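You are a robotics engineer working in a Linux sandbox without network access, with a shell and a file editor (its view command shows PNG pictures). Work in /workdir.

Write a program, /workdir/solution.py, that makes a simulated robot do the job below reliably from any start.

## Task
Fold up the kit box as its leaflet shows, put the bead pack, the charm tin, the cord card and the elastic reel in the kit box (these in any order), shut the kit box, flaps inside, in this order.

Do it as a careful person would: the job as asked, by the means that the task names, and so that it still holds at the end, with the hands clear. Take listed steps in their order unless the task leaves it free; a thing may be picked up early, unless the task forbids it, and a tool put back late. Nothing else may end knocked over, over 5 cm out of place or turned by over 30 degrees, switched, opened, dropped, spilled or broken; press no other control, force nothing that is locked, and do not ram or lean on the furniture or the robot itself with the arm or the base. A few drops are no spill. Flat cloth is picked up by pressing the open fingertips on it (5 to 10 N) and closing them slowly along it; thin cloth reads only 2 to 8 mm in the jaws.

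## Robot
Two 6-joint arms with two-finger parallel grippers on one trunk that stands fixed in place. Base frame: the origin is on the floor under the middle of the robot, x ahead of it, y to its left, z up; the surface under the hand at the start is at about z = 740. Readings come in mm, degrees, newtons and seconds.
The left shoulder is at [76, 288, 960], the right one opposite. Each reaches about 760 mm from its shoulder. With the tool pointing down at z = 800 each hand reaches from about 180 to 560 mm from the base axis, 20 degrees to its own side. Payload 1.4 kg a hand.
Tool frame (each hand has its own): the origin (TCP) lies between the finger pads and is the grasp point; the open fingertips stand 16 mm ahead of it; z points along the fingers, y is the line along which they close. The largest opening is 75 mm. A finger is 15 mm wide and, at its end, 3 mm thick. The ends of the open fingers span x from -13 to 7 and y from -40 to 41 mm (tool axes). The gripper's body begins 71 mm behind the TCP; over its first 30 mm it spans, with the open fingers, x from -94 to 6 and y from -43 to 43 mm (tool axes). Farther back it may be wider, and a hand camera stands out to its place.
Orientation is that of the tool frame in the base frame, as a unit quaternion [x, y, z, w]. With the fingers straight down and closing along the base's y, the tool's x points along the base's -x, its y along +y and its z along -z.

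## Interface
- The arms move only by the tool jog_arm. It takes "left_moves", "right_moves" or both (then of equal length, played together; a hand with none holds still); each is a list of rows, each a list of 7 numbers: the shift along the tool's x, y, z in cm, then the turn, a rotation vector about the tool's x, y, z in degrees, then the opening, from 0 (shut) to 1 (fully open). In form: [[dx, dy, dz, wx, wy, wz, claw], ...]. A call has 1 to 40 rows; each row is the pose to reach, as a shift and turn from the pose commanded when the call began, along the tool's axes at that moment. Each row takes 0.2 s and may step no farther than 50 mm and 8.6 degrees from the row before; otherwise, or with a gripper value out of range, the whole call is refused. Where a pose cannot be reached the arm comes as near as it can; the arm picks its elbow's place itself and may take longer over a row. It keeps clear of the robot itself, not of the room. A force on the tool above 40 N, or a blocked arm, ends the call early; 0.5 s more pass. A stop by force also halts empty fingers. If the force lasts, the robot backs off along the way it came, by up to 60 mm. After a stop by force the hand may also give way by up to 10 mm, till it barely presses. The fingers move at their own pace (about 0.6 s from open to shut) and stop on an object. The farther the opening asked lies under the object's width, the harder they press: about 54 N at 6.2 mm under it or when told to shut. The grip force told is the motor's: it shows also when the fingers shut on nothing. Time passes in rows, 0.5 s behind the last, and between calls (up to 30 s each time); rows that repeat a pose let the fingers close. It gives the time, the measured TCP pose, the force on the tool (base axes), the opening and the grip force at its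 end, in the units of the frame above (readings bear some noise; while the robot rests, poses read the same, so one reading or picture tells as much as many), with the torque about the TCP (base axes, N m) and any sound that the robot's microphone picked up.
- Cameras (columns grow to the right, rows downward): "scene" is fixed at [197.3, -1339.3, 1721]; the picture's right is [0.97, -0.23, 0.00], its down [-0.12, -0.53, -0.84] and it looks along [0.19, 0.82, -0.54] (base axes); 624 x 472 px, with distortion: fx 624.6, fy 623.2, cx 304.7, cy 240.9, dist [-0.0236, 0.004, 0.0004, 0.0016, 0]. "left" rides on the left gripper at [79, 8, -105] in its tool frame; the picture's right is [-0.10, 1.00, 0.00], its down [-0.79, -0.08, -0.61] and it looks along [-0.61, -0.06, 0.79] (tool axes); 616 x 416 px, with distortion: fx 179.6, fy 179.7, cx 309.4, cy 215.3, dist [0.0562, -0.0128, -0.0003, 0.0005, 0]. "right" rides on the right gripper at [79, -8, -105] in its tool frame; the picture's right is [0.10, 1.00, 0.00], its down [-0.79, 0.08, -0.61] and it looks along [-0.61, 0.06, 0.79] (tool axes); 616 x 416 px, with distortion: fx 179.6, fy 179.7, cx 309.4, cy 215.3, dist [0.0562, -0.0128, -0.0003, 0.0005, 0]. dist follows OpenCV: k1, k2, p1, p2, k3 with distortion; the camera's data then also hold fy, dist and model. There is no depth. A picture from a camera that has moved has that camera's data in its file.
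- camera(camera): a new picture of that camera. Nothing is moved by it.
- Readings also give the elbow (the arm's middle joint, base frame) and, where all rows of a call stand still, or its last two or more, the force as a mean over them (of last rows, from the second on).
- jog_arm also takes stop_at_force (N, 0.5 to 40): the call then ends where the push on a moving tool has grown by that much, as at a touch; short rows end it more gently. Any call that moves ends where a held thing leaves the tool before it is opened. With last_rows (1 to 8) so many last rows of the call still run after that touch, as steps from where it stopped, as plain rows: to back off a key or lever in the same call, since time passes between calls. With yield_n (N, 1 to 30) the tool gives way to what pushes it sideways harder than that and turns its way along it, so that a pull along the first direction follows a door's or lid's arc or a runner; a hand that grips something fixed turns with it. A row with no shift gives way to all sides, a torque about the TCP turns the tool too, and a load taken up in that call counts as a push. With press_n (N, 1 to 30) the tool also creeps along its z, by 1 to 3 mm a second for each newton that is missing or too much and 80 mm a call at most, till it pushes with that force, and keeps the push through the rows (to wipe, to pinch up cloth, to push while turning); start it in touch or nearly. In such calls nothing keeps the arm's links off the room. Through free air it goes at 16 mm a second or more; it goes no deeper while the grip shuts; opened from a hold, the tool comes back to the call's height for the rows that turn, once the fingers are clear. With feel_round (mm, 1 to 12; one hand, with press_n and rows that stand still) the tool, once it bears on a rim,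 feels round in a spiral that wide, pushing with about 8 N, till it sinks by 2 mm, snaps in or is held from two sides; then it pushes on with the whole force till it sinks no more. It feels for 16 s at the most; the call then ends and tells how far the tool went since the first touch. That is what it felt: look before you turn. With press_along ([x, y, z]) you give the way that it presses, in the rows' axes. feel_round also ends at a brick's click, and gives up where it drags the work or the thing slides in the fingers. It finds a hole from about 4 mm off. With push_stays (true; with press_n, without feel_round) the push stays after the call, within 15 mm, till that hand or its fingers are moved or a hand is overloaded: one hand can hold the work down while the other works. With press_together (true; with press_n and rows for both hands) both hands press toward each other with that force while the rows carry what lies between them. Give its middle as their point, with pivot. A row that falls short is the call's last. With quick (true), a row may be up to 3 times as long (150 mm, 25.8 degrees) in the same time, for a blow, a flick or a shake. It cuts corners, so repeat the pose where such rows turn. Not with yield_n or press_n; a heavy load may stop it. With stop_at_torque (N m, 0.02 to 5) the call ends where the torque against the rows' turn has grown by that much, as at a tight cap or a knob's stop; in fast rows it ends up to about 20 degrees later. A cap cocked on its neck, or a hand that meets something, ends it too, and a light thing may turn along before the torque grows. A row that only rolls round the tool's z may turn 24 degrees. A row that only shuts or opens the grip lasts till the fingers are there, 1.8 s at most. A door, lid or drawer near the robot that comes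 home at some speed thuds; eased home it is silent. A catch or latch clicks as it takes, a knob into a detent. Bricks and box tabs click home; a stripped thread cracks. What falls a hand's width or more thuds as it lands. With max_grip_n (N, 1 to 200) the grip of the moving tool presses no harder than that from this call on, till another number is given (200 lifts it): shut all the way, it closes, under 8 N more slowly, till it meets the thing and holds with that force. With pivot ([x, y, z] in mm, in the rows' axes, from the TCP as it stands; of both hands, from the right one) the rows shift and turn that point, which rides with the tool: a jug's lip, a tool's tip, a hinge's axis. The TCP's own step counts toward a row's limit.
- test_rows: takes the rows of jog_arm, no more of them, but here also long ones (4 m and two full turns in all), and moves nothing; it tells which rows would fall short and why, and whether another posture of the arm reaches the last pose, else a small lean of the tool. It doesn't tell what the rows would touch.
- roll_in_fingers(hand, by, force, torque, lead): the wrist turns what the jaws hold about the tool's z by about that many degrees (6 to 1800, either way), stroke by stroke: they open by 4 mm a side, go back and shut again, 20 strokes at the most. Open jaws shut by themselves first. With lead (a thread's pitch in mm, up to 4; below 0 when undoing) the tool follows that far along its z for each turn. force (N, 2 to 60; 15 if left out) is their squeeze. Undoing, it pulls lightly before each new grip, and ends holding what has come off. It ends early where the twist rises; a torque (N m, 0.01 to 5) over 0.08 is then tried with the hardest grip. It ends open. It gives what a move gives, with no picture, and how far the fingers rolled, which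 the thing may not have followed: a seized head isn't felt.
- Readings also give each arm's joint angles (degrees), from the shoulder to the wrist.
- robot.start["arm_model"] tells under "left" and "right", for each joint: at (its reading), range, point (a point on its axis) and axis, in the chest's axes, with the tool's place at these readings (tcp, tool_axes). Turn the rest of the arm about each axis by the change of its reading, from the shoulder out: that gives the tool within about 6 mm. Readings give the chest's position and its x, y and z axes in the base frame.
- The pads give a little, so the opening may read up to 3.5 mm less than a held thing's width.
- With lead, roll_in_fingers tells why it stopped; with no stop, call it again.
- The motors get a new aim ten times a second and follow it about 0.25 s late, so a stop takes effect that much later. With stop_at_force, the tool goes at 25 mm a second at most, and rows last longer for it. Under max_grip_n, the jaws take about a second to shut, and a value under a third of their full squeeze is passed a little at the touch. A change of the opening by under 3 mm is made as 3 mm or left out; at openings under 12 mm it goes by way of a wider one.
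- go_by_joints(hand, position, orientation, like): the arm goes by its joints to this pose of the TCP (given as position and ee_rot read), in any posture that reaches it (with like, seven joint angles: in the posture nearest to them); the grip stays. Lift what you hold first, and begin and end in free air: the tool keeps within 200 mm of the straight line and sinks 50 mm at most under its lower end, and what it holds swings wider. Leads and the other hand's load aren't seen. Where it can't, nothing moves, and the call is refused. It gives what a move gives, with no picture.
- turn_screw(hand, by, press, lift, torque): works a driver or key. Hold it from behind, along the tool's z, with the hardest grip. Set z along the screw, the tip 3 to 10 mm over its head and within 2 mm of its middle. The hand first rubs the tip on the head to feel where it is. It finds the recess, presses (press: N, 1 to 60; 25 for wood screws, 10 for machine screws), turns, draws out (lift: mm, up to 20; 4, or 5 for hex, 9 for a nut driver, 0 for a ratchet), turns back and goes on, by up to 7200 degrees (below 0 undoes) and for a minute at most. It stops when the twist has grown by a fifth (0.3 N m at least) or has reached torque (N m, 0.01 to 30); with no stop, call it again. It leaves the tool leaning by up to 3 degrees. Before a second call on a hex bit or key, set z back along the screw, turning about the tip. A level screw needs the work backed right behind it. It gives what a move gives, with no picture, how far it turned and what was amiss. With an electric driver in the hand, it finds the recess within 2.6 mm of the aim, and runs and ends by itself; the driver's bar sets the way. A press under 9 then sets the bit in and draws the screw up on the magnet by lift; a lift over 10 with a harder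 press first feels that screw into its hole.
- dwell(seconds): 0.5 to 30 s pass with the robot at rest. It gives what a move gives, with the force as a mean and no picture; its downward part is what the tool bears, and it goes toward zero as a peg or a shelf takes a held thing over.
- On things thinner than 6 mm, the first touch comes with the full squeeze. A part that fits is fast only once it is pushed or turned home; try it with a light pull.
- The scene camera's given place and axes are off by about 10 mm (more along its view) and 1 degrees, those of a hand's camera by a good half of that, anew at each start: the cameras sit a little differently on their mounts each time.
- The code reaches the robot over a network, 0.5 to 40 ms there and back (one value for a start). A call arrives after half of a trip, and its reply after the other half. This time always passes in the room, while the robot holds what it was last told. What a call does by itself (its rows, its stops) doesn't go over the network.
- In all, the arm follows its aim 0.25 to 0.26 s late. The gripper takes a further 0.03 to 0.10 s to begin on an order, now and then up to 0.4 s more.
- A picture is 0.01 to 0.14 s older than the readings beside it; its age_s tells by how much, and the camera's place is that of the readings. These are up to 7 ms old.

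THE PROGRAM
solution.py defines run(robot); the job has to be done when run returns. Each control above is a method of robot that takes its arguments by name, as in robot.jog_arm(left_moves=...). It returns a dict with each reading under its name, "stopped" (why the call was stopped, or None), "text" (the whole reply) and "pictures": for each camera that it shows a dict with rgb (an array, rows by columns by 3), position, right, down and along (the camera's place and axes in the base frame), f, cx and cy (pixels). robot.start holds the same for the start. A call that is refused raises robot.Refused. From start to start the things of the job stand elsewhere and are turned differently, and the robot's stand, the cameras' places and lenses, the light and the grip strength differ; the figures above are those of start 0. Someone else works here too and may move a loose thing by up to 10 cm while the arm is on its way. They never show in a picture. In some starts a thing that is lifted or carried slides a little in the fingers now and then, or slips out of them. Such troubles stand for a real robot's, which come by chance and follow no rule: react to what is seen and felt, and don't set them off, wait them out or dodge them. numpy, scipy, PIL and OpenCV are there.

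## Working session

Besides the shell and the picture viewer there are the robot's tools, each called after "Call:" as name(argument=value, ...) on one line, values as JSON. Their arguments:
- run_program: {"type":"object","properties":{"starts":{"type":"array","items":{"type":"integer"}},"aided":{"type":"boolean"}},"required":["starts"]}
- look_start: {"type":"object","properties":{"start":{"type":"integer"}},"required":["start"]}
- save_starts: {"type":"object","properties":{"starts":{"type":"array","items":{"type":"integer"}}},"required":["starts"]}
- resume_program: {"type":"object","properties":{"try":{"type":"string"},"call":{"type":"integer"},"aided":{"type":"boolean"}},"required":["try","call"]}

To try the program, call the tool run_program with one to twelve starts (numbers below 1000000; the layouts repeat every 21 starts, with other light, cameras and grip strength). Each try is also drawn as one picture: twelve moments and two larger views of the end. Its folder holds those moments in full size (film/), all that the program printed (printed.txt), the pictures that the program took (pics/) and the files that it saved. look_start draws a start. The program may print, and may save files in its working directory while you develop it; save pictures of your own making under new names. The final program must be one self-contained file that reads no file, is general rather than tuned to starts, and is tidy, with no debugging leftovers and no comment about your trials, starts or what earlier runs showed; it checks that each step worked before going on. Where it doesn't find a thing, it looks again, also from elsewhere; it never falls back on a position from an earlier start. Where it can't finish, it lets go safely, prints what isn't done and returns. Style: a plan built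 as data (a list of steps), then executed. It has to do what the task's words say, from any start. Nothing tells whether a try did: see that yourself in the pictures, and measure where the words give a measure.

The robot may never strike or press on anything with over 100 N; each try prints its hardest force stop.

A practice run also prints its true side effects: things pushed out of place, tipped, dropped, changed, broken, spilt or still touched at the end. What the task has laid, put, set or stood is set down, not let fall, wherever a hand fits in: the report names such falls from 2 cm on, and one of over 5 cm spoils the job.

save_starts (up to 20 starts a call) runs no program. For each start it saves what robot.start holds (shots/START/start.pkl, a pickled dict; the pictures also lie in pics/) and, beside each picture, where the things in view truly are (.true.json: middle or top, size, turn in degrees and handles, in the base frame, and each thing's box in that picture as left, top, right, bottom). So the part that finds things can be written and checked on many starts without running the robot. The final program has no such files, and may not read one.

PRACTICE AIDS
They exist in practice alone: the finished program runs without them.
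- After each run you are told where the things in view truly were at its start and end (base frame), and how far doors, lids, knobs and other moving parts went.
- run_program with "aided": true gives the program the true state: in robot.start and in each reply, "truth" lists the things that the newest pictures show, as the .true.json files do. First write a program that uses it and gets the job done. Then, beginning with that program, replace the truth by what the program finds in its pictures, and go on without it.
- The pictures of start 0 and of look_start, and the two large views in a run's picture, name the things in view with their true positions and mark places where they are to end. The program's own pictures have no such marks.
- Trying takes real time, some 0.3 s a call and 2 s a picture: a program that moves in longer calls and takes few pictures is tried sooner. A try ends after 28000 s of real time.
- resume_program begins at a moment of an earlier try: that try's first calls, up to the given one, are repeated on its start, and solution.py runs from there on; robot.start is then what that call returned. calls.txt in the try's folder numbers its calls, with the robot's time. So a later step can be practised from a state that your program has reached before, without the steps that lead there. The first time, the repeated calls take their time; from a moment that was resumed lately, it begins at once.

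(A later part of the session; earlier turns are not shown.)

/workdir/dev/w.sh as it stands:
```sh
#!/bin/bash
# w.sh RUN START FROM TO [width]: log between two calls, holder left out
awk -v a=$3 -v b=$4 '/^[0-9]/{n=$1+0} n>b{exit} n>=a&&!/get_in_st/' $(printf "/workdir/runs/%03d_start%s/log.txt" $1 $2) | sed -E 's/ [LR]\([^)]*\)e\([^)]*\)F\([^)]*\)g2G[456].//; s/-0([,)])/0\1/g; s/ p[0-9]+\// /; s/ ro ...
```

```bash
cd /workdir && cat src/h_job.py
```

```text
# ---------------------------------------------------------------- what the steps share

SURVEY = [      # for each hand: where its tip is, and its attitude
    {"left": ((380, 230, 900), (90, 10, 0, 1)), "right": ((360, -170, 900), (-90, 10, 0, -1))},
    {"left": ((470, 190, 850), (90, 35, 15, 1)), "right": ((440, -40, 860), (-90, 35, 15, -1))},
    {"left": ((400, 200, 860), (170, 15, 10, -1)), "right": ((430, -120, 850), (-170, 15, 10, 1))},
    {"left": ((430, 170, 860), (50, 10, 20, 1)), "right": ((400, -130, 880), (-50, 25, 15, -1))},
]


class Job:
    """The robot, what it knows of the scene, and the skills that several steps use."""

    def __init__(self, robot):
        self.tracker = Tracker(robot.start)
        self.arms = Arms(robot, self.tracker)
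        self.table = self.planner = None

    # -- looking

    def survey(self):
        """Look round from several poses: find the box, the arms' errors, the mat and the goods."""
        arms, tracker = self.arms, self.tracker
        pictures = [arms.picture(hand) for hand in HANDS]
        for views in SURVEY:
            pictures += self.view(views)
        for picture in pictures:
            tracker.use_fingertips(picture)
        tracker.expect_place((450, 100, 0))
        if not self.search(pictures, 192, 180):
            raise Failed("the blank is not to be seen")
        self.table = Table(tracker, pictures)
        self.planner = Planner(tracker, self.table)
        for name in GOODS:
            self.spot(name, pictures)

    def view(self, views):
        """Pictures from poses in the base frame; fingers that are empty open."""
        self.arms.rise(*HANDS, height=self.headroom())
        lift = shift(z=max(0.0, self.headroom() - 110))
        self.arms.travel({hand: inverse(self.arms.frame) @ lift @ reach(point, attitude(*way))
                          for hand, (point, way) in views.items()},
                         gap={hand: OPENING for hand in views if not self.arms.laden(hand)})
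        return [self.arms.picture(hand) for hand in views]

    def take_in(self, pictures, place, mm, unknown=(), roughly=False):
        """Fit the box, believed near a place, to pictures; unless most of them fit, nothing is kept."""
        tracker, fits = self.tracker, []
        before = tracker.x.copy(), tracker.P.copy()
        tracker.expect_place(place, mm, mm / 2)
        for picture in pictures:
            tracker.move_on(picture)
            begin = next(tracker.candidates([picture], 48, 16)) if roughly else None
            fits.append(tracker.update(picture, unknown, begin))
        if np.mean(fits) < (0.7 if len(fits) > 2 else 0.5):
            tracker.x, tracker.P = before
            return False
        self.arms.frame = on_table(tracker.place)
        return True

    def search(self, pictures, mm, degrees, unknown=()):
        places = self.tracker.candidates(pictures[:2], mm, degrees)
        return any(self.take_in(pictures, place, 30, unknown, roughly=True) for place in places)

    def look(self, *hands, mm=4.0, unknown=(), settles=lambda pictures: True):
        """Find the box from where the hands are.  If that does not settle it, look from elsewhere and come back."""
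        arms, found = self.arms, False
        poses = {hand: arms.frame @ arms.aim(hand) for hand in HANDS}
        gaps = {hand: arm.gap for hand, arm in arms.arm.items()}
        for views in [None, *SURVEY]:
            pictures = self.view(views) if views else [arms.picture(hand) for hand in hands]
            spread = (128, 48) if views else (32, 16)
            if self.take_in(pictures, self.tracker.place, mm, unknown) or self.search(pictures, *spread, unknown):
                found = True
                if settles(pictures):
                    break
        if not found:
            raise Failed("the box is not to be seen")
        if views:
            poses = {hand: inverse(arms.frame) @ T for hand, T in poses.items()}
            arms.travel({hand: self.clear_above(T) for hand, T in poses.items()}, gap=gaps)

    def look_again(self, *hands):
        """Make sure that the box has stayed under the hands."""
        place = self.tracker.place
        self.look(*hands)
        if norm((self.tracker.place - place) * (1, 1, 3)) > 30:
            raise Failed("the box is not where it was")

    def measure(self, ranges, mm=4.0):
        """Look how some creases stand, given the angles to try for each, till one choice clearly fits best."""
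        trials = grid(*ranges.values())
        scores = np.zeros(len(trials))

        def settles(pictures):
            scores[:] += sum(self.tracker.agreement(picture, ranges, trials) for picture in pictures)
            best = trials[scores.argmax()]
            self.tracker.expect_angles(dict(zip(ranges, best)), 3.0)
            return (scores[abs(trials - best).max(1) > 11] < scores.max() - 1.5).all()

        self.look(*HANDS, mm=mm, unknown=ranges, settles=settles)
        return self.tracker.angles

    def review(self, ranges):
        """Raise the hands and see how things stand."""
        self.arms.rise(*HANDS, height=self.headroom())
        return self.measure(ranges) if ranges else self.look(*HANDS)

    def spot(self, name, pictures, near=None, higher=0.0, within=60.0):
        """Look for a good in pictures, near a place or all over the mat, and note where it is."""
        table = self.table
        low, high = (table.low, table.high) if near is None else (near[:2] - within, near[:2] + within)
        foot = BOARD.height if near is None else table.foot(near)
        place = find_good(self.tracker, pictures, GOODS[name], low, high, foot + higher)
        if place is not None:
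            table.goods[name] = place
        return place is not None

    # -- moving

    def headroom(self):
        return max(card_points(self.tracker.angles)[:, 2].max() + 55, 95.0)

    def clear_above(self, T):
        """A pose, raised till it clears the box."""
        return shift(z=max(self.headroom() - tip_of(T)[2], 0.0)) @ T

    def approach(self, goals, gap=None):
        """Bring hands over poses, with shut fingers unless told, and look at the box from there."""
        self.arms.rise(*HANDS, height=self.headroom())
        self.arms.travel({hand: self.clear_above(goals[hand]) if hand in goals else None for hand in HANDS},
                         gap={**dict.fromkeys(goals, 0.0), **(gap or {})})
        self.look_again(*goals)

    def hold(self, holder, force):
        """Press the card onto the table."""
        self.arms.go({holder.hand: holder.stroke(10.0)})
        self.arms.go({holder.hand: holder.stroke()}, {holder.hand: -1.5 * Z}, mm=5)
        for share in (0.6, 1.0):
            self.arms.go({holder.hand: holder.stroke()}, {holder.hand: -share * force * Z}, hold=1)

    def grip(self, hand, T, name):
        """Shut the fingers on a panel."""
        self.arms.go({hand: T}, gap={hand: 0.0}, hold=4, max_grip_n=200)
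        if not 0.6 < self.arms.gap(hand) < 6:
            raise Failed(f"the {name} is not between the fingers")

    def braced(self, hand, path, push, **options):
        """Take a hand through poses with a push, while the other one, which holds the box, bears half of it."""
        arms, other = self.arms, OTHER[hand]
        counter = np.r_[-0.5 * push[:2], arms.push(other)[2]]
        arms.go({hand: path, other: arms.aim(other)}, push={hand: push, other: counter}, **options)

    def follow(self, hand, stroke, contact, force, begin, end, gap=None, between=None, step=13.0):
        """Push along a stroke, the harder the more the hand lags; gives how far it got.

        For each stage of the stroke, `contact` tells the point that is pushed and which way, and `force` how hard.
        """
        arms, at, stalls, extra, aside = self.arms, begin, 0, 0.0, 0.0
        for _ in range(30):
            aim = min(at + step, end)
            point, way = contact(aim)
            way = unit(way + contact(at)[1])
            across = unit(np.cross(way, np.cross(contact(at + 30)[1], contact(at - 30)[1])))
            self.braced(hand, stroke(aim), (force(aim) + extra) * way + aside * across,
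                        gap=gap and {hand: gap(aim)}, mm=6, gradually=True)
            if between:
                between()
            got = apply(arms.pose(hand) @ inverse(stroke(aim)), point)
            stages = np.arange(at - 20, aim + 25)
            reached = stages[np.argmin([norm(contact(stage)[0] - got) for stage in stages])]
            stalls = stalls + 1 if reached < at + step / 4 and extra >= 6 else 0
            soft = arms.compliance(hand)
            extra = np.clip(extra + 1.1 * (point - got) @ way / (way @ soft @ way) + 0.2, -2, 6)
            aside = np.clip(aside + 0.45 * (contact(reached)[0] - got) @ across / (across @ soft @ across), -3, 3)
            at = reached
            if at > end - 4 or stalls > 1:
                break
        return at

    def steer(self, goals, times=1, most=(14, 14, 14), ahead=None):
        """Move to poses against whatever resists, by adding to the pushes what is missing and what lies ahead."""
        arms = self.arms
        pushes = {hand: arms.push(hand) + (ahead or {}).get(hand, 0.0) for hand in goals}
        for _ in range(times):
            for hand in goals:
                missing = arms.lag(hand) * (0.3, 0.9, 0.9) / np.diag(arms.compliance(hand))
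                pushes[hand] = np.clip(pushes[hand] + missing, np.negative(most), most)
            arms.go(goals, push=pushes, mm=5, hold=1)

    def ease(self, *hands):
        """Take the load off hands where they are."""
        self.arms.go({hand: self.arms.pose(hand) for hand in hands})

    def let_go(self):
        """Open the fingers that may hold something, and raise both hands clear."""
        arms = self.arms
        wider = {hand: np.interp(arms.gap(hand), [0.5, 1, 6, 10], [0, 16, 22, 40]) + arms.gap(hand) for hand in HANDS}
        arms.go({hand: arms.pose(hand) for hand in HANDS}, gap=wider, hold=3, max_grip_n=200)
        arms.rise(*HANDS, height=self.headroom())
        arms.get_in_step()

    # -- sliding the box to where a step can be done

    def pinch(self, grip):
        """Take a side between the fingers, which sets it upright."""
        arms, hand, side = self.arms, grip.hand, f"{grip.stroke.args[0]} side"
        out = np.clip(25 * cos(self.tracker.angles[side]), 0, 15)
        arms.go({hand: [shift(z=35) @ grip.stroke(out), grip.stroke(out)]}, mm=20)
        self.grip(hand, grip.stroke(), side)
        self.tracker.expect_angles({side: 88})

    def carry(self, grip, path):
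        arms, hand = self.arms, grip.hand
        self.approach({hand: grip.stroke()}, gap={hand: 48})
        self.pinch(grip)
        arms.go({hand: list(inverse(arms.frame) @ on_table(path[1:]) @ shift(z=2) @ grip.stroke())}, mm=18, degrees=5)
        arms.frame = on_table(path[-1])
        arms.go({hand: grip.stroke()})
        arms.go({hand: grip.stroke()}, gap={hand: 24}, hold=2)

    def drag(self, team, path, force=7.0):
        arms = self.arms
        self.approach({part.hand: part.stroke() for part in team})
        arms.go({part.hand: part.stroke(10.0) for part in team})
        arms.go({part.hand: part.stroke() for part in team}, push=dict.fromkeys(HANDS, -force * Z), mm=5)
        frames = inverse(arms.frame) @ on_table(path)
        for k in range(0, len(path) - 1, 2):
            paths = {part.hand: list(frames[k:k + 3] @ part.stroke()) for part in team}
            ways = {hand: tip_of(poses[-1]) - tip_of(poses[0]) for hand, poses in paths.items()}
            pushes = {hand: force * (0.55 * way / max(norm(way), 12) - Z) for hand, way in ways.items()}
            arms.go({hand: poses[1:] for hand, poses in paths.items()}, push=pushes, mm=10, degrees=4)
        arms.go({hand: arms.pose(hand) for hand in HANDS}, push=dict.fromkeys(HANDS, -2 * Z))

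    def make_ready(self, steps):
        """Choose the team for the first of these steps, after sliding the box to a better place if need be."""
        planner, tracker = self.planner, self.tracker
        for _ in range(7):
            team, margin = planner.choose(steps[0].teams(self))
            if margin >= ENOUGH:
                return team
            standing = tracker.angles["left side"] > 55
            grips = side_grips() if standing else flat_grips()
            path = planner.route(grips, (step.teams(self) for step in steps))
            if len(path) < 2:
                break
            grip, path = planner.leg(grips, path)
            if standing:
                self.carry(*grip, path)
            else:
                self.drag(grip, path)
            tracker.expect_place(path[-1])
            self.arms.rise(*HANDS, height=self.headroom())
            self.look(*(part.hand for part in grip), mm=15)
        team, margin = planner.choose(steps[0].teams(self))
        if margin < -2:
            raise Failed("there is no place at which the hands can do it")
        return team
```

```bash
cd /workdir && cat src/g_strokes.py | head -220; cat dev/wrap.py
```

```text
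# ---------------------------------------------------------------- the hands' poses, in the box frame

OUTWARD = {"left": 180.0, "right": 0.0}     # the bearing of each hand's own side of the box


def pressing(point, toward, lean, pitch, side, height=0.0):
    """Shut fingers over a point of the flat card."""
    return reach([*point, HALF_CARD + height], attitude(toward, lean, pitch, side))


def holders(hand, points, toward):
    ways = (toward, toward + 40, toward - 40)
    return parts(hand, pressing, [()], points, ways, (32, 18), (10, 32), (1, -1), push=-8.5 * Z)


def radial(name, angle):
    return cos(angle) * PANELS[name].outward + sin(angle) * Z


def astride(name, along, pitch, side, inside, roll, gap):
    """Jaws across a crease: one finger stands on the card that far inside it, and the hand rolls about that finger."""
    panel = PANELS[name]
    foot = panel.hinge + along * panel.axis - inside * panel.outward + HALF_CARD * Z
    return reach(foot, attitude(bearing(*panel.outward[:2]), -roll, pitch, side), -side * gap / 2)


def at_back_ear(hand, roll, pitch, angle, radius=39.0):
    """Shut fingers behind a back ear.

    At first they are low and lean away from its top edge: pushed high up, the side would lean in and jam the ear.
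    """
    s, height = SIGN[hand], np.interp(angle, [25, 90], [13, 30])
    camera = 270 - s * np.interp(angle, [0, 150], [roll, 0])
    lean = np.interp(angle, [50, 140], [27 - 0.14 * roll + 0.6 * pitch, 15])
    point = np.array([s * (96.5 + 0.1 * height - radius * sin(angle)), 61 + radius * cos(angle), height])
    R = turn(Y, s * lean) @ facing(camera, pitch)
    return reach(point + APEX[0] * R[:, 0], R)


def on_front_ear(hand, begin, pitch, angle):
    """Fingers astride a front ear, with the camera toward its crease from the angle `begin` on."""
    s = SIGN[hand]
    point = (s * (100 - 36 * sin(angle)), -61 - 36 * cos(angle), 27)
    return reach(point, facing(90 - s * max(angle, begin), pitch))


def on_side(hand, camera, along, pitch, out=0.0):
    """Fingers astride a side that stands."""
    return reach((SIGN[hand] * (96.5 + out), along, 19), facing(camera, pitch))


def front_contact(along, stage):
    """Where and which way to push the inner wall: up to stage 90 the front rises, then it rolls in."""
    wall, top = min(stage, 90), np.interp(stage, [90, 115, 195, 270], [90, 104, 180, 171])
    ahead = partial(radial, "front wall")
    way, radius = ahead(stage + 90), np.interp(stage, [10, 70, 100], [24, 30, 33])
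    point = (along, -64, HALF_CARD) + 43 * ahead(wall) + 7 * ahead(min(stage, top)) + radius * ahead(stage)
    return point - np.interp(wall, [10, 55], [15, 3]) * way, way


def front_force(stage):
    return np.interp(stage, [100, 120, 190, 215], [2.5, 5, 5, 8])


def front_lean(stage):
    return np.interp(stage, [50, 90, 135, 180, 225], [50, 35, 30, 15, 0])


def front_gap(stage):
    """The opening that keeps the outer finger behind the front wall while the inner one rolls."""
    return np.interp(stage, [40, 85, 150, 180, 210, 250], [0, 44, 50, 43, 39, 22]) * (stage > 52)


def at_front(side, along, pitch, stage):
    R = turn(Y, side * pitch * np.clip((stage - 50) / 80, 0, 1)) @ attitude(270, front_lean(stage), 0, side)
    return reach(front_contact(along, stage)[0] + 2.5 * R[:, 0], R, -side * (front_gap(stage) / 2 + HALF_CARD))


def round_front(side, along, pitch, stage, wall=90.0, spare=0.0):
    """Jaws round a curled front, and their opening: one fingertip is behind the wall, one on the inner wall."""
    def outer(angle):
        return (along, -64, HALF_CARD) + 28 * radial("front wall", angle) - 2 * radial("front wall", angle + 90)

    span = front_contact(along, stage)[0] - outer(90)
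    gap = min(norm(span) + spare, OPENING)
    R = turn(Y, side * pitch) @ attitude(270, np.clip(bearing(*span[1:]), 0, 48), 0, side)
    return reach(outer(wall), R, side * gap / 2), gap


def on_flap(along, pitch, side, slope, flap=52.0, out=0.0):
    """Fingers astride the flap while the lid is lifted to a slope, which bends mostly the back wall's crease."""
    lid, flap = np.interp(slope, [0, 22, 100], [0, 10, 15]), flap - np.interp(slope, [50, 85], [0, 12])
    place = fold({"back wall": slope - lid, "lid": lid, "flap": flap})["flap"]
    return reach(apply(place, (along, 241 + out, HALF_CARD)), attitude(90, 90 - slope - flap, pitch, side))


def on_lid(pitch, side, wall, lid, radius, lean, off=0.0):
    """Shut fingers on the lid's outer face, or off it, while the back wall and the lid stand at these angles."""
    point = apply(fold({"back wall": wall, "lid": lid})["lid"], (0, 107 + radius, -off))
    return reach(point, attitude(90, lean, pitch, side))


def before_box(pitch, side, y, z, lean):
    """Shut fingers that lean away from the box's front."""
    return reach((0, y, z), attitude(270, lean, pitch, side))


def grasp(camera, pitch, point=(0, 0), foot=0.0):
    """Fingers round a good that stands at a point."""
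    offset = (9 * sin(pitch - 21) - 5) * np.array([cos(camera), sin(camera)])
    return reach([*(point - offset), foot + 3.5], facing(camera, pitch))


def side_grips():
    """Ways to slide the box by its left side without touching the ears."""
    ears = card_points({"left side": 90, "left front ear": 90, "left back ear": 90}, ["left side"])
    grips = parts("left", on_side, [()], ["left"], (270, 90), (10, -15), (10, -15, 30), gap=48)
    return [(part,) for part in clear_of(ears, grips, 11)]


def flat_grips():
    """Ways to slide the flat blank under two fingertips, pressed on its ears or wings."""
    spots = [np.array([s * x, y]) for s in (-1, 1) for x, y in ((118, -86), (118, 86), (108, 178))]
    teams = []
    for toward in range(0, 360, 45):
        lefts, rights = ([parts(hand, pressing, [()], [spot], [way], [12], [24], [side])[0] for spot in spots]
                         for hand, way, side in (("left", toward, 1), ("right", toward + 180, -1)))
        teams += [(lefts[i], rights[j]) for i, j in itertools.permutations(range(len(spots)), 2)
                  if (spots[i] - spots[j]) @ (cos(toward), sin(toward)) > 130]
    return teams




# ================================================================ development wrapper
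import pickle, sys, time, traceback
np.set_printoptions(precision=0, suppress=True, linewidth=200)
LOG = open("log.txt", "w", buffering=1)
LEADS = []
SHORT = {"left side": "LS", "right side": "RS", "left front ear": "lfe", "right front ear": "rfe", "left back ear": "lbe",
         "right back ear": "rbe", "front wall": "fw", "wall top": "wt", "inner wall": "iw", "back wall": "bw", "lid": "lid",
         "lid flap": "flap", "flap": "flap", "left lid wing": "lw", "right lid wing": "rw", "left wing": "lw", "right wing": "rw"}


def log(*a):
    print(*a, file=LOG)


def vec(v):
    return ",".join(f"{x:.0f}" for x in np.asarray(v, float) + 0.0).replace("-0,", "0,")


class Spy:
    def __init__(s, robot):
        s.robot, s.start, s.Refused, s.n, s.job = robot, robot.start, robot.Refused, 0, None
        s.things, s.ang, s.shown, s.ref, s.clock = {}, {}, {}, None, 0
        s.see(robot.start)

    def see(s, r):
        for t in r.get("truth", []):
            s.things[t["name"]] = t
            if "now" in t and t["name"][8:] in SHORT:
                s.ang[SHORT[t["name"][8:]]] = t["now"]

    def truebox(s):
        t = s.things.get("kit box")
        return t and pose(turn(Z, t["yaw"]), t["centre"])

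    def __getattr__(s, name):
        def call(**k):
            r = getattr(s.robot, name)(**k)
            s.n += 1
            s.see(r)
            s.clock = r.get("clock", s.clock)
            if name != "camera":
                s.note(name, k, r)
                if "leant" in r["text"] and s.n > getattr(s.__class__, "leant", 0) + 15:
                    s.__class__.leant = s.n
                    for c in ("scene", "left", "right"):
                        s.robot.camera(camera=c); s.n += 1
                    log(f"   pics@{s.n}", vec(r["left_joint angles"]), vec(r["right_joint angles"]))
            return r
        return call

    def note(s, name, k, r):
        a = s.job.arms
        st = [f for f in traceback.extract_stack() if f.name not in ("call", "note", "send", "run", "go", "braced", "attempt", "spied", "<lambda>")]
        who = "/".join(f.name[:9] + (str(f.lineno) if f.name == "perform" else "") for f in st[-2:])
        old, a.reply = a.reply, r
        txt = ""
        for h in HANDS:
            if h + "_moves" in k or norm(a.arm[h].push) > 0:
                e = a.tip(h) - tip_of(a.aim(h))
                txt += f" {h[0].upper()}({vec(a.tip(h))})e({vec(e)})" + (f"F({vec(a.push(h))})" if norm(a.arm[h].push) > 0.1 else "") + (f"g{a.gap(h):.0f}" if a.gap(h) > 1 else "") + (f"G{r[h + '_grasp_force']:.0f}" if a.gap(h) > 1 and r[h + "_grasp_force"] > 1 else "")
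                if norm(np.array(r[h + "_wrist_force"])) > 32: txt += f"W{norm(np.array(r[h + '_wrist_force'])):.0f}"
        for h in HANDS:
            if h + "_moves" in k:
                st = r["stopped"] if r["stopped"] and f"({h} hand)" in r["stopped"] and "left the" not in r["stopped"] else None
                rows = k[h + "_moves"]
                row = rows[min(int(st.split("row ")[1].split()[0]), len(rows)) - 1] if st and "row " in st else rows[-1]
                C = a.arm[h].sent @ pose(turn(unit(row[3:6]), norm(np.array(row[3:6]))), 10 * np.array(row[:3]))
                for rep in ([old, r] if st else [r]):
                    Mz = read_tool(rep, h); dq = joints_for(h, C) - joints_for(h, Mz); D = inverse(Mz) @ C
                    rec = [h, bool(st), len(rows), dq, norm(D[:3, 3]), norm(rotation_vector(D[:3, :3])), rep[h + "_wrist_force"], joints_for(h, Mz), s.n, st]
                    if st or norm(D[:3, 3]) > 40: LEADS.append(rec)
                    if st: txt += f" lead[{len(rows)}]({vec(dq)};{rec[4]:.0f};{rec[5]:.0f})"
        d = hands_apart(a.pose("left"), a.pose("right"))
        a.reply = old
        if d < 8:
            txt += f" CLOSE{d:.0f}"
        for n, v in s.ang.items():
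            if abs(v - s.shown.get(n, 0)) > 1.5:
                txt += f" {n}={v:.0f}"
                s.shown[n] = v
        for n in ("beige goods board", *GOODS):
            if n in s.things:
                c = np.array(s.things[n]["centre"][:2]); was = s.shown.setdefault(n, c)
                if norm(c - was) > 4 and (n == "beige goods board" or not any(a.laden(h) for h in HANDS)):
                    txt += f" MOVED {n[-5:]}({vec(c - was)})"; s.shown[n] = c
        B = s.truebox()
        if B is not None and s.ref is not None:
            D = inverse(a.frame) @ s.ref @ B
            dy = bearing(*D[:2, 0])
            if norm(D[:3, 3]) > 2.5 or abs(dy) > 1.5 or s.things["kit box"].get("tilt", 0) > 1:
                txt += f" box({vec(D[:3, 3])};{dy:.0f};t{s.things['kit box'].get('tilt', 0):.0f})"
        extra = [l for l in r["text"].split("\n") if l and not l.startswith(("left_", "right_", "chest", "clock", "left joints", "right joints", "stops so far"))]
        log(f"{s.n} {who.replace('spied_att/', '').replace('perform', 'p')}{txt}", *(["!!", " ".join(extra).replace("out of reach, approached as far as the arm can","OOR")[:260]] if extra else []))


def plain(job, spy, index):
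    arms = {k: v for k, v in job.arms.__dict__.items() if k not in ("robot", "tracker", "arm", "reply")}
    return pickle.dumps(dict(tracker=job.tracker.__dict__, table=job.table.__dict__, arms=arms, arm={h: a.__dict__ for h, a in job.arms.arm.items()},
                             reply={k: v for k, v in job.arms.reply.items() if k not in ("pictures", "arm_model")},
                             job={k: v for k, v in job.__dict__.items() if k not in ("tracker", "arms", "table", "planner")},
                             spy={k: v for k, v in spy.__dict__.items() if k not in ("robot", "start", "Refused", "job")}, index=index))


def restored(spy, state):
    S = pickle.loads(state)
    def make(cls, d):
        o = cls.__new__(cls); o.__dict__.update(d); return o
    job = make(Job, S["job"])
    job.tracker, job.table = make(Tracker, S["tracker"]), make(Table, S["table"])
    job.arms = make(Arms, {**S["arms"], "robot": spy, "tracker": job.tracker, "reply": S["reply"], "arm": {h: make(Arm, d) for h, d in S["arm"].items()}})
    job.planner = Planner(job.tracker, job.table)
    spy.__dict__.update(S["spy"])
    return job, S["index"]


def after(cls, name, then):
    inner = getattr(cls, name)
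    def spied(self, *a, **k):
        r = inner(self, *a, **k)
        then(self, r, *a, **k)
        return r
    setattr(cls, name, spied)


real_run = run


def run(robot):
    spy, states, t0 = Spy(robot), {}, time.time()

    def snap(job, step):
        states[spy.n] = plain(job, spy, PLAN.index(step))
        pickle.dump(states, open("state.pkl", "wb"))
        pickle.dump(LEADS, open("leads.pkl", "wb"))

    def looked(job, ok, pictures, *a, **k):
        t, B, txt = job.tracker, spy.truebox(), ""
        if ok and B is not None:
            if spy.ref is not None:
                D = inverse(job.arms.frame) @ spy.ref @ B
                txt = f"off({vec(D[:3, 3])};{bearing(*D[:2, 0]):.1f})"
            spy.ref = job.arms.frame @ inverse(B)
        log(f"   look@{spy.n} {'ok' if ok else 'BAD'} n{len(pictures)} fit{vec(t.last_fit)} place({vec(t.place)}) {txt}")

    def measured(job, angles, *scans):
        log("   measured", " ".join(f"{SHORT[n]}={v:.0f}" + (f"({spy.ang[SHORT[n]]:.0f})" if SHORT[n] in spy.ang else "") for n, v in angles.items() if abs(v) > 3 or abs(spy.ang.get(SHORT[n], 0)) > 3))

    def scanned(job, r, ranges, **k):
        log("   scanned", " ".join(f"{SHORT[n]}={r[n]:.0f}({spy.ang.get(SHORT[n], -99):.0f})" for n in ranges))

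    after(Job, "measure", scanned)
    after(Tracker, "fit", lambda t, r, *a: setattr(t, "last_fit", r[1:]))
    after(Thing, "match", lambda g, r, *a: setattr(Thing, "score", r[1]))

    def ready(job, team, steps):
        log(f"   team@{spy.n}", [(p.hand[0], [a if isinstance(a, str) else np.round(a).astype(int).tolist() for a in p.stroke.args]) for p in team], f"margin {job.planner.choose([team])[1]:.0f}")
        snap(job, steps[0])

    def spotted(job, place, name, *a, **k):
        t = spy.things.get(name)
        log(f"   spot {name}", vec(job.table.goods[name]) if place else None, f"s{Thing.score:.2f}", f"true {vec([*apply(spy.ref, t['centre'])[:2], t['yaw'] + bearing(*spy.ref[:2, 0])])}" if t and spy.ref is not None else "")

    after(Job, "take_in", looked); after(Job, "make_ready", ready); after(Job, "spot", spotted)
    after(Planner, "leg", lambda p, r, grips, path: log("   slide", vec(r[1][0]), "->", vec(r[1][-1]), "of", vec(path[-1]), [q.stroke.args for q in r[0]]))
    inner_attempt, inner_init, inner_failed = attempt, Job.__init__, Failed.__init__

    def spied_attempt(job, steps):
        log(f"== {PLAN.index(steps[0])} {steps[0].title} @{spy.n} {spy.clock:.0f}s real {time.time() - t0:.0f}s")
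        snap(job, steps[0])
        if PLAN.index(steps[0]) >= STOP:
            raise KeyboardInterrupt
        return inner_attempt(job, steps)

    def init(job, robot):
        spy.job = job
        if STATE:
            other, index = restored(spy, STATE)
            job.__dict__.update(other.__dict__)
            job.survey = lambda: None
            global SKIP
            SKIP = index
        else:
            inner_init(job, robot)

    def failed(e, *a):
        inner_failed(e, *a)
        log("   FAILED", *a)

    Job.__init__, Failed.__init__ = init, failed
    globals()["attempt"] = lambda job, steps: [] if PLAN.index(steps[0]) < SKIP else (job.__dict__.pop("survey", 0), globals().update(SKIP=0), spied_attempt(job, steps))[2]
    globals()["print"] = lambda *a, file=None, _p=__builtins__["print"] if isinstance(__builtins__, dict) else __builtins__.print: _p(*a, file=file) if file else _p(str(a[0])[:110])
    try:
        real_run(spy)
    except KeyboardInterrupt:
        pass
    except Exception:
        log(traceback.format_exc())
        print(traceback.format_exc()[-400:])
    pickle.dump(LEADS, open("leads.pkl", "wb"))
    log(f"== end @{spy.n} {spy.clock:.0f}s real {time.time() - t0:.0f}s", spy.ang)


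SKIP = 0
```

```bash
cd /workdir && bash dev/w.sh 87 309 516 640 200; sed -n '/^def attempt/,$p' src/i_steps.py; sed -n '/^class Step/,/^class FoldUp/p' src/i_steps.py
```

```text
516 set_down/rise R(42,26,94)e(-2,-1,-6)g54
== 15 shut the box @516 840s real 1873s
   team@516 [('l', [28, 1]), ('r', [14, -1])] margin 11
517 approach/rise R(43,24,191)e(1,-1,2)g54
518 approach/travel L(-4,240,187)e(-4,-1,-2) R(2,-45,188)e(2,0,-1)
   look@520 ok n2 fit62,92 place(511,5,-16) off(-1,0,0;0.3)
521 push_over L(0,226,75)e(0,0,-1) R(-2,-47,48)e(-2,-2,-4)
522 push_over R(-1,-47,45)e(-1,-2,2)F(0,1,-11)
523 push_over L(-3,156,48)e(-3,0,-3) R(-1,-47,45)e(-1,-2,2)F(0,1,-11)
524 push_over/follow L(-1,123,85)e(-1,-5,3)F(0,-1,1) R(-1,-47,44)e(-1,-2,1)F(0,1,-11) bw=54
525 push_over/follow L(-2,101,96)e(-2,0,-2)F(0,-1,1) R(-1,-47,44)e(-1,-2,1)F(0,0,-10) bw=67 lid=3
526 push_over/follow L(-2,73,103)e(-2,-1,-1)F(0,-1,1) R(-1,-46,44)e(-1,-1,1)F(0,1,-10) bw=82 iw=96 lid=5
527 push_over/follow L(1,53,103)e(1,1,0)F(0,-2,0) R(-1,-46,44)e(-1,-1,1)F(0,1,-10) bw=91 lid=10
528 push_over/follow L(2,44,98)e(2,5,-1)F(0,-2,0) R(-1,-46,44)e(-1,-1,1)F(0,1,-10) lid=21
529 push_over/follow L(1,31,94)e(1,2,0)F(0,-3,-1) R(-2,-45,45)e(-2,0,2)F(0,2,-10) lid=34
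530 push_over/follow L(0,16,82)e(0,-3,-3)F(0,-4,-2) R(-2,-45,45)e(-2,0,2)F(0,2,-10) lid=54
531 push_over/follow L(0,9,72)e(0,-1,-1)F(0,-2,-2) R(-2,-45,44)e(-2,0,1)F(0,1,-10) lid=66
532 push_over L(0,9,72)e(0,-1,0)F(0,-1,-2) R(-1,-48,44)e(-1,-3,-4) flap=59
533 push_over/steer L(0,9,72)e(0,-1,0)F(0,-1,-2) R(-3,-50,49)e(-3,-3,-5)F(0,1,0) flap=50
534 push_over/steer L(0,9,72)e(0,-1,0)F(0,-1,-2) R(-3,-50,51)e(-3,-3,-3)F(0,2,1)
535 push_over L(0,9,72)e(0,-1,0)F(0,-1,-2) R(3,-90,77)e(3,10,13)F(0,2,1) rbe=90 flap=48
536 <genexpr>/tuck L(0,9,72)e(0,-1,0)F(0,-1,-2) R(-1,-100,58)e(-1,-2,-1)
537 <genexpr>/tuck L(0,8,69)e(0,-1,0)F(0,-1,-2) lid=69
538 tuck/steer L(0,7,67)e(0,-1,0)F(0,-1,-2) R(-2,-95,58)e(-2,-1,-1)F(0,0,0) lid=72
539 tuck/steer L(0,7,67)e(0,-1,-1)F(0,-1,-2) R(1,-92,59)e(1,2,0)F(0,0,1)
540 tuck/steer L(0,7,67)e(0,-1,-2)F(0,-1,-2) R(3,-78,61)e(3,0,2)F(0,0,1)
541 tuck/steer L(0,7,66)e(0,-1,-2)F(0,0,-2) R(2,-73,57)e(2,-1,1)F(0,0,0) flap=57
542 tuck/steer L(0,7,66)e(0,-1,-2)F(0,0,-1) R(1,-68,53)e(1,-2,-1)F(0,1,0) lid=73 flap=68
543 tuck/steer L(0,9,66)e(0,1,-2)F(0,0,-1) R(2,-57,55)e(2,3,3)F(0,2,0) bw=88 lid=76 flap=75
544 tuck/steer L(0,8,66)e(0,0,-2)F(0,0,-1) R(1,-56,55)e(1,-1,4)F(0,2,-1) flap=73 box(0,3,0;-0;t0)
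545 tuck/steer L(0,8,66)e(0,0,-2)F(0,0,-1) R(1,-54,54)e(1,-4,3)F(0,2,-1) lid=79 MOVED m tin(1,4) MOVED  reel(2,4) box(0,4,0;-0;t0)
546 tuck/steer L(0,8,66)e(0,0,-2)F(0,0,-1) R(1,-53,54)e(1,-3,3)F(0,3,-2) lbe=89 bw=86 flap=70 MOVED  card(2,4) box(1,5,0;-0;t0)
547 tuck/steer L(0,8,67)e(0,0,-2)F(0,0,-1) R(1,-53,52)e(1,-3,1)F(0,3,-3) box(0,7,0;-0;t0)
548 tuck/steer L(0,8,67)e(0,0,-2)F(0,0,-1) R(1,-52,52)e(1,-2,1)F(0,4,-3) box(0,8,0;-0;t0)
549 tuck/steer L(1,8,66)e(1,1,2)F(0,0,0) R(1,-51,52)e(1,0,1)F(0,4,-3) box(1,9,0;-0;t0)
550 tuck/steer L(2,8,67)e(2,2,7)F(0,0,-1) R(1,-51,52)e(1,0,1)F(0,4,-3) box(1,9,0;-0;t0)
551 tuck/steer L(2,8,67)e(2,3,10)F(0,-1,-2) R(1,-51,52)e(1,0,1)F(-1,4,-3) box(1,9,0;-0;t0)
552 tuck/steer L(2,8,67)e(2,4,12)F(0,-1,-3) R(1,-51,52)e(1,0,1)F(-1,4,-4) box(1,9,0;-0;t0)
553 tuck/steer L(2,8,68)e(2,4,13)F(0,-2,-5) R(1,-51,52)e(1,0,1)F(-1,4,-4) box(1,9,0;-0;t0)
554 tuck/steer L(3,8,68)e(3,4,13)F(0,-2,-7) R(1,-51,52)e(1,0,1)F(-1,4,-4) box(1,9,0;-0;t0)
555 <genexpr>/tuck L(-1,-1,56)e(-1,-5,1)F(0,-2,-7) R(1,-98,57)e(1,0,-2) bw=91 lid=85 flap=34 box(-1,5,0;-0;t0)
556 <genexpr>/tuck L(-3,7,67)e(-3,-2,-2)F(0,-1,-2) bw=88 lid=78 flap=48 box(-1,5,0;-0;t0)
557 tuck/steer L(-3,6,67)e(-3,-2,0)F(0,-1,-2) R(1,-94,59)e(1,0,0)F(0,0,0) box(-1,5,0;-0;t0)
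558 tuck/steer L(-2,7,68)e(-2,-1,1)F(0,0,-2) R(0,-93,60)e(0,1,1)F(0,0,0) box(-1,5,0;-0;t0)
559 tuck/steer L(-1,8,69)e(-1,0,1)F(0,0,-2) R(-1,-79,58)e(-1,-1,-1)F(0,0,0) box(-1,5,0;-0;t0)
560 tuck/steer L(-1,8,70)e(-1,0,1)F(0,0,-2) R(-1,-70,57)e(-1,2,1)F(0,1,0) box(-1,5,0;-0;t0)
561 tuck/steer L(0,8,70)e(0,0,1)F(0,0,-2) R(0,-67,54)e(0,-1,0)F(0,1,0) flap=56 box(-1,5,0;-0;t0)
562 tuck/steer L(1,10,70)e(1,2,1)F(0,0,-2) R(0,-61,49)e(0,-1,-3)F(0,2,0) bw=85 flap=65 box(-1,6,0;-0;t0)
563 tuck/steer L(2,11,71)e(2,3,2)F(0,0,-3) R(1,-57,49)e(1,-2,-2)F(0,2,1) flap=71 MOVED  pack(3,3) box(1,9,0;-0;t0)
564 tuck/steer L(2,11,71)e(2,3,2)F(0,0,-3) R(3,-44,55)e(3,4,4)F(0,2,1) flap=77 MOVED  card(2,5) MOVED m tin(2,6) MOVED  reel(2,6) box(1,13,0;-0;t0)
565 tuck/steer L(2,10,70)e(2,3,6)F(0,-1,-3) R(3,-44,55)e(3,5,4)F(0,2,0) box(1,13,0;-0;t0)
566 tuck/steer L(2,9,70)e(2,3,10)F(0,-1,-4) R(-1,-48,52)e(-1,1,1)F(0,1,0) flap=74 box(2,12,0;-0;t0)
567 tuck/steer L(3,8,69)e(3,4,11)F(0,-2,-5) R(-1,-49,51)e(-1,0,0)F(0,1,-1) lid=80 flap=69 box(2,12,0;-0;t0)
568 tuck/steer L(3,8,69)e(3,4,14)F(0,-3,-7) R(-1,-49,51)e(-1,0,0)F(0,1,-1) box(2,12,0;-0;t0)
569 tuck/steer L(3,8,70)e(3,4,14)F(0,-3,-9) R(-1,-49,51)e(-1,0,0)F(0,1,-1) box(2,12,0;-0;t0)
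570 tuck/steer L(-1,-3,56)e(-1,-8,1)F(0,-4,-9) R(-1,-48,51)e(-1,1,0)F(0,1,-1) lbe=91 bw=91 lid=86 flap=28 MOVED  card(-3,-5) MOVED m tin(-3,-5) MOVED  reel(-3,-5) box(-1,7,0;-0;t0)
571 tuck/press L(-2,-3,56)e(-2,-7,3)F(0,-2,-5) R(-1,-80,56)e(-1,0,0) box(-1,7,0;-0;t0)
572 press/steer L(-1,-1,55)e(-1,-4,8)F(0,-1,-5) box(-1,7,0;-0;t0)
573 press/steer L(0,0,55)e(0,-4,8)F(0,0,-7) box(-1,7,0;-0;t0)
574 press/steer L(0,0,55)e(0,-3,8)F(0,0,-8) flap=25 box(-1,7,0;-0;t0)
575 <genexpr>/tuck L(0,0,55)e(0,-3,8)F(0,0,-8) R(0,-99,59)e(0,-1,0) box(-1,7,0;-0;t0)
576 <genexpr>/tuck L(-4,3,64)e(-4,-6,-6)F(0,-1,-2) bw=89 lid=81 flap=44 box(-1,7,0;-0;t0)
577 tuck/steer L(-2,4,65)e(-2,-4,-3)F(0,0,-1) R(1,-92,61)e(1,2,2)F(0,0,0) box(-1,7,0;-0;t0)
578 tuck/steer L(0,7,65)e(0,-1,-3)F(0,1,-1) R(0,-93,59)e(0,1,0)F(0,0,0) bw=87 box(-1,7,0;-0;t0)
579 tuck/steer L(3,10,68)e(3,1,0)F(0,1,0) R(-2,-82,56)e(-2,-4,-3)F(0,0,0) lid=79 box(-1,6,0;-0;t0)
580 tuck/steer L(3,10,71)e(3,2,3)F(0,0,0) R(1,-70,58)e(1,2,2)F(0,1,0) bw=85 lid=77 box(-1,6,0;-0;t0)
581 tuck/steer L(3,10,71)e(3,2,3)F(0,0,-1) R(0,-66,53)e(0,0,-1)F(0,1,0) flap=52 box(-1,6,0;-0;t0)
582 tuck/steer L(3,8,71)e(3,0,3)F(0,0,-1) R(0,-62,49)e(0,-2,-3)F(0,2,0) flap=60 box(-1,6,0;-0;t0)
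583 tuck/steer L(3,10,71)e(3,1,3)F(0,0,-2) R(0,-59,47)e(0,-4,-4)F(0,2,1) flap=68 box(-1,7,0;-0;t0)
584 tuck/steer L(4,10,74)e(4,2,5)F(0,0,-2) R(1,-53,48)e(1,-7,-3)F(0,3,2) lid=75 flap=78 box(0,8,0;-0;t0)
def attempt(job, steps):
    """Do the first of these steps and give those that it has undone.

    If it fails, look how things stand and try again, in another way if there is one.
    """
    team = ()
    for tried in range(ATTEMPTS):
        try:
            if tried:
                job.let_go()
                if steps[0].take_stock(job):
                    return []
            team = job.make_ready(steps)
            return steps[0].perform(job, *team) or []
        except TROUBLES as trouble:
            print(f"{steps[0].title}: {trouble}")
            for part in team:
                part.cost += 1.5
    raise Failed(f"{ATTEMPTS} tries did not do it")


def run(robot):
    job, todo = Job(robot), list(PLAN)
    try:
        job.survey()
        while todo:
            todo[:1] = attempt(job, todo)
    except TROUBLES as trouble:
        print(f"Giving up: {trouble}. Not done: {'; '.join(step.title for step in todo)}.")
    try:
        job.let_go()
        job.arms.rise(*HANDS, height=170)
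    except Failed as trouble:
        print(f"The hands may not be clear: {trouble}.")
class Step:
    """One step of the job.

    `result` holds the angles at which it leaves creases and `ranges` the angles to try when looking how they stand.
    `find_teams` lists the ways for the hands to do it; `perform` does it in one of them, checks the effect,
    and may give earlier steps that have to be done again.
    """
    title, result, ranges, known_teams = "", {}, {}, None

    def card(self, done=False, without=(), also=None):
        """Points on the card as it stands before or after this step, with some creases bent otherwise."""
        angles = {name: angle for step in PLAN[:PLAN.index(self) + done] for name, angle in step.result.items()}
        return card_points({**angles, **(also or {})}, without)

    def teams(self, job):
        self.known_teams = self.known_teams or self.find_teams()
        return self.known_teams

    def take_stock(self, job):
        """See how things stand after a failure; gives whether the step is done after all."""
        job.review(self.ranges)
        return False


class FoldUp(Step):
```

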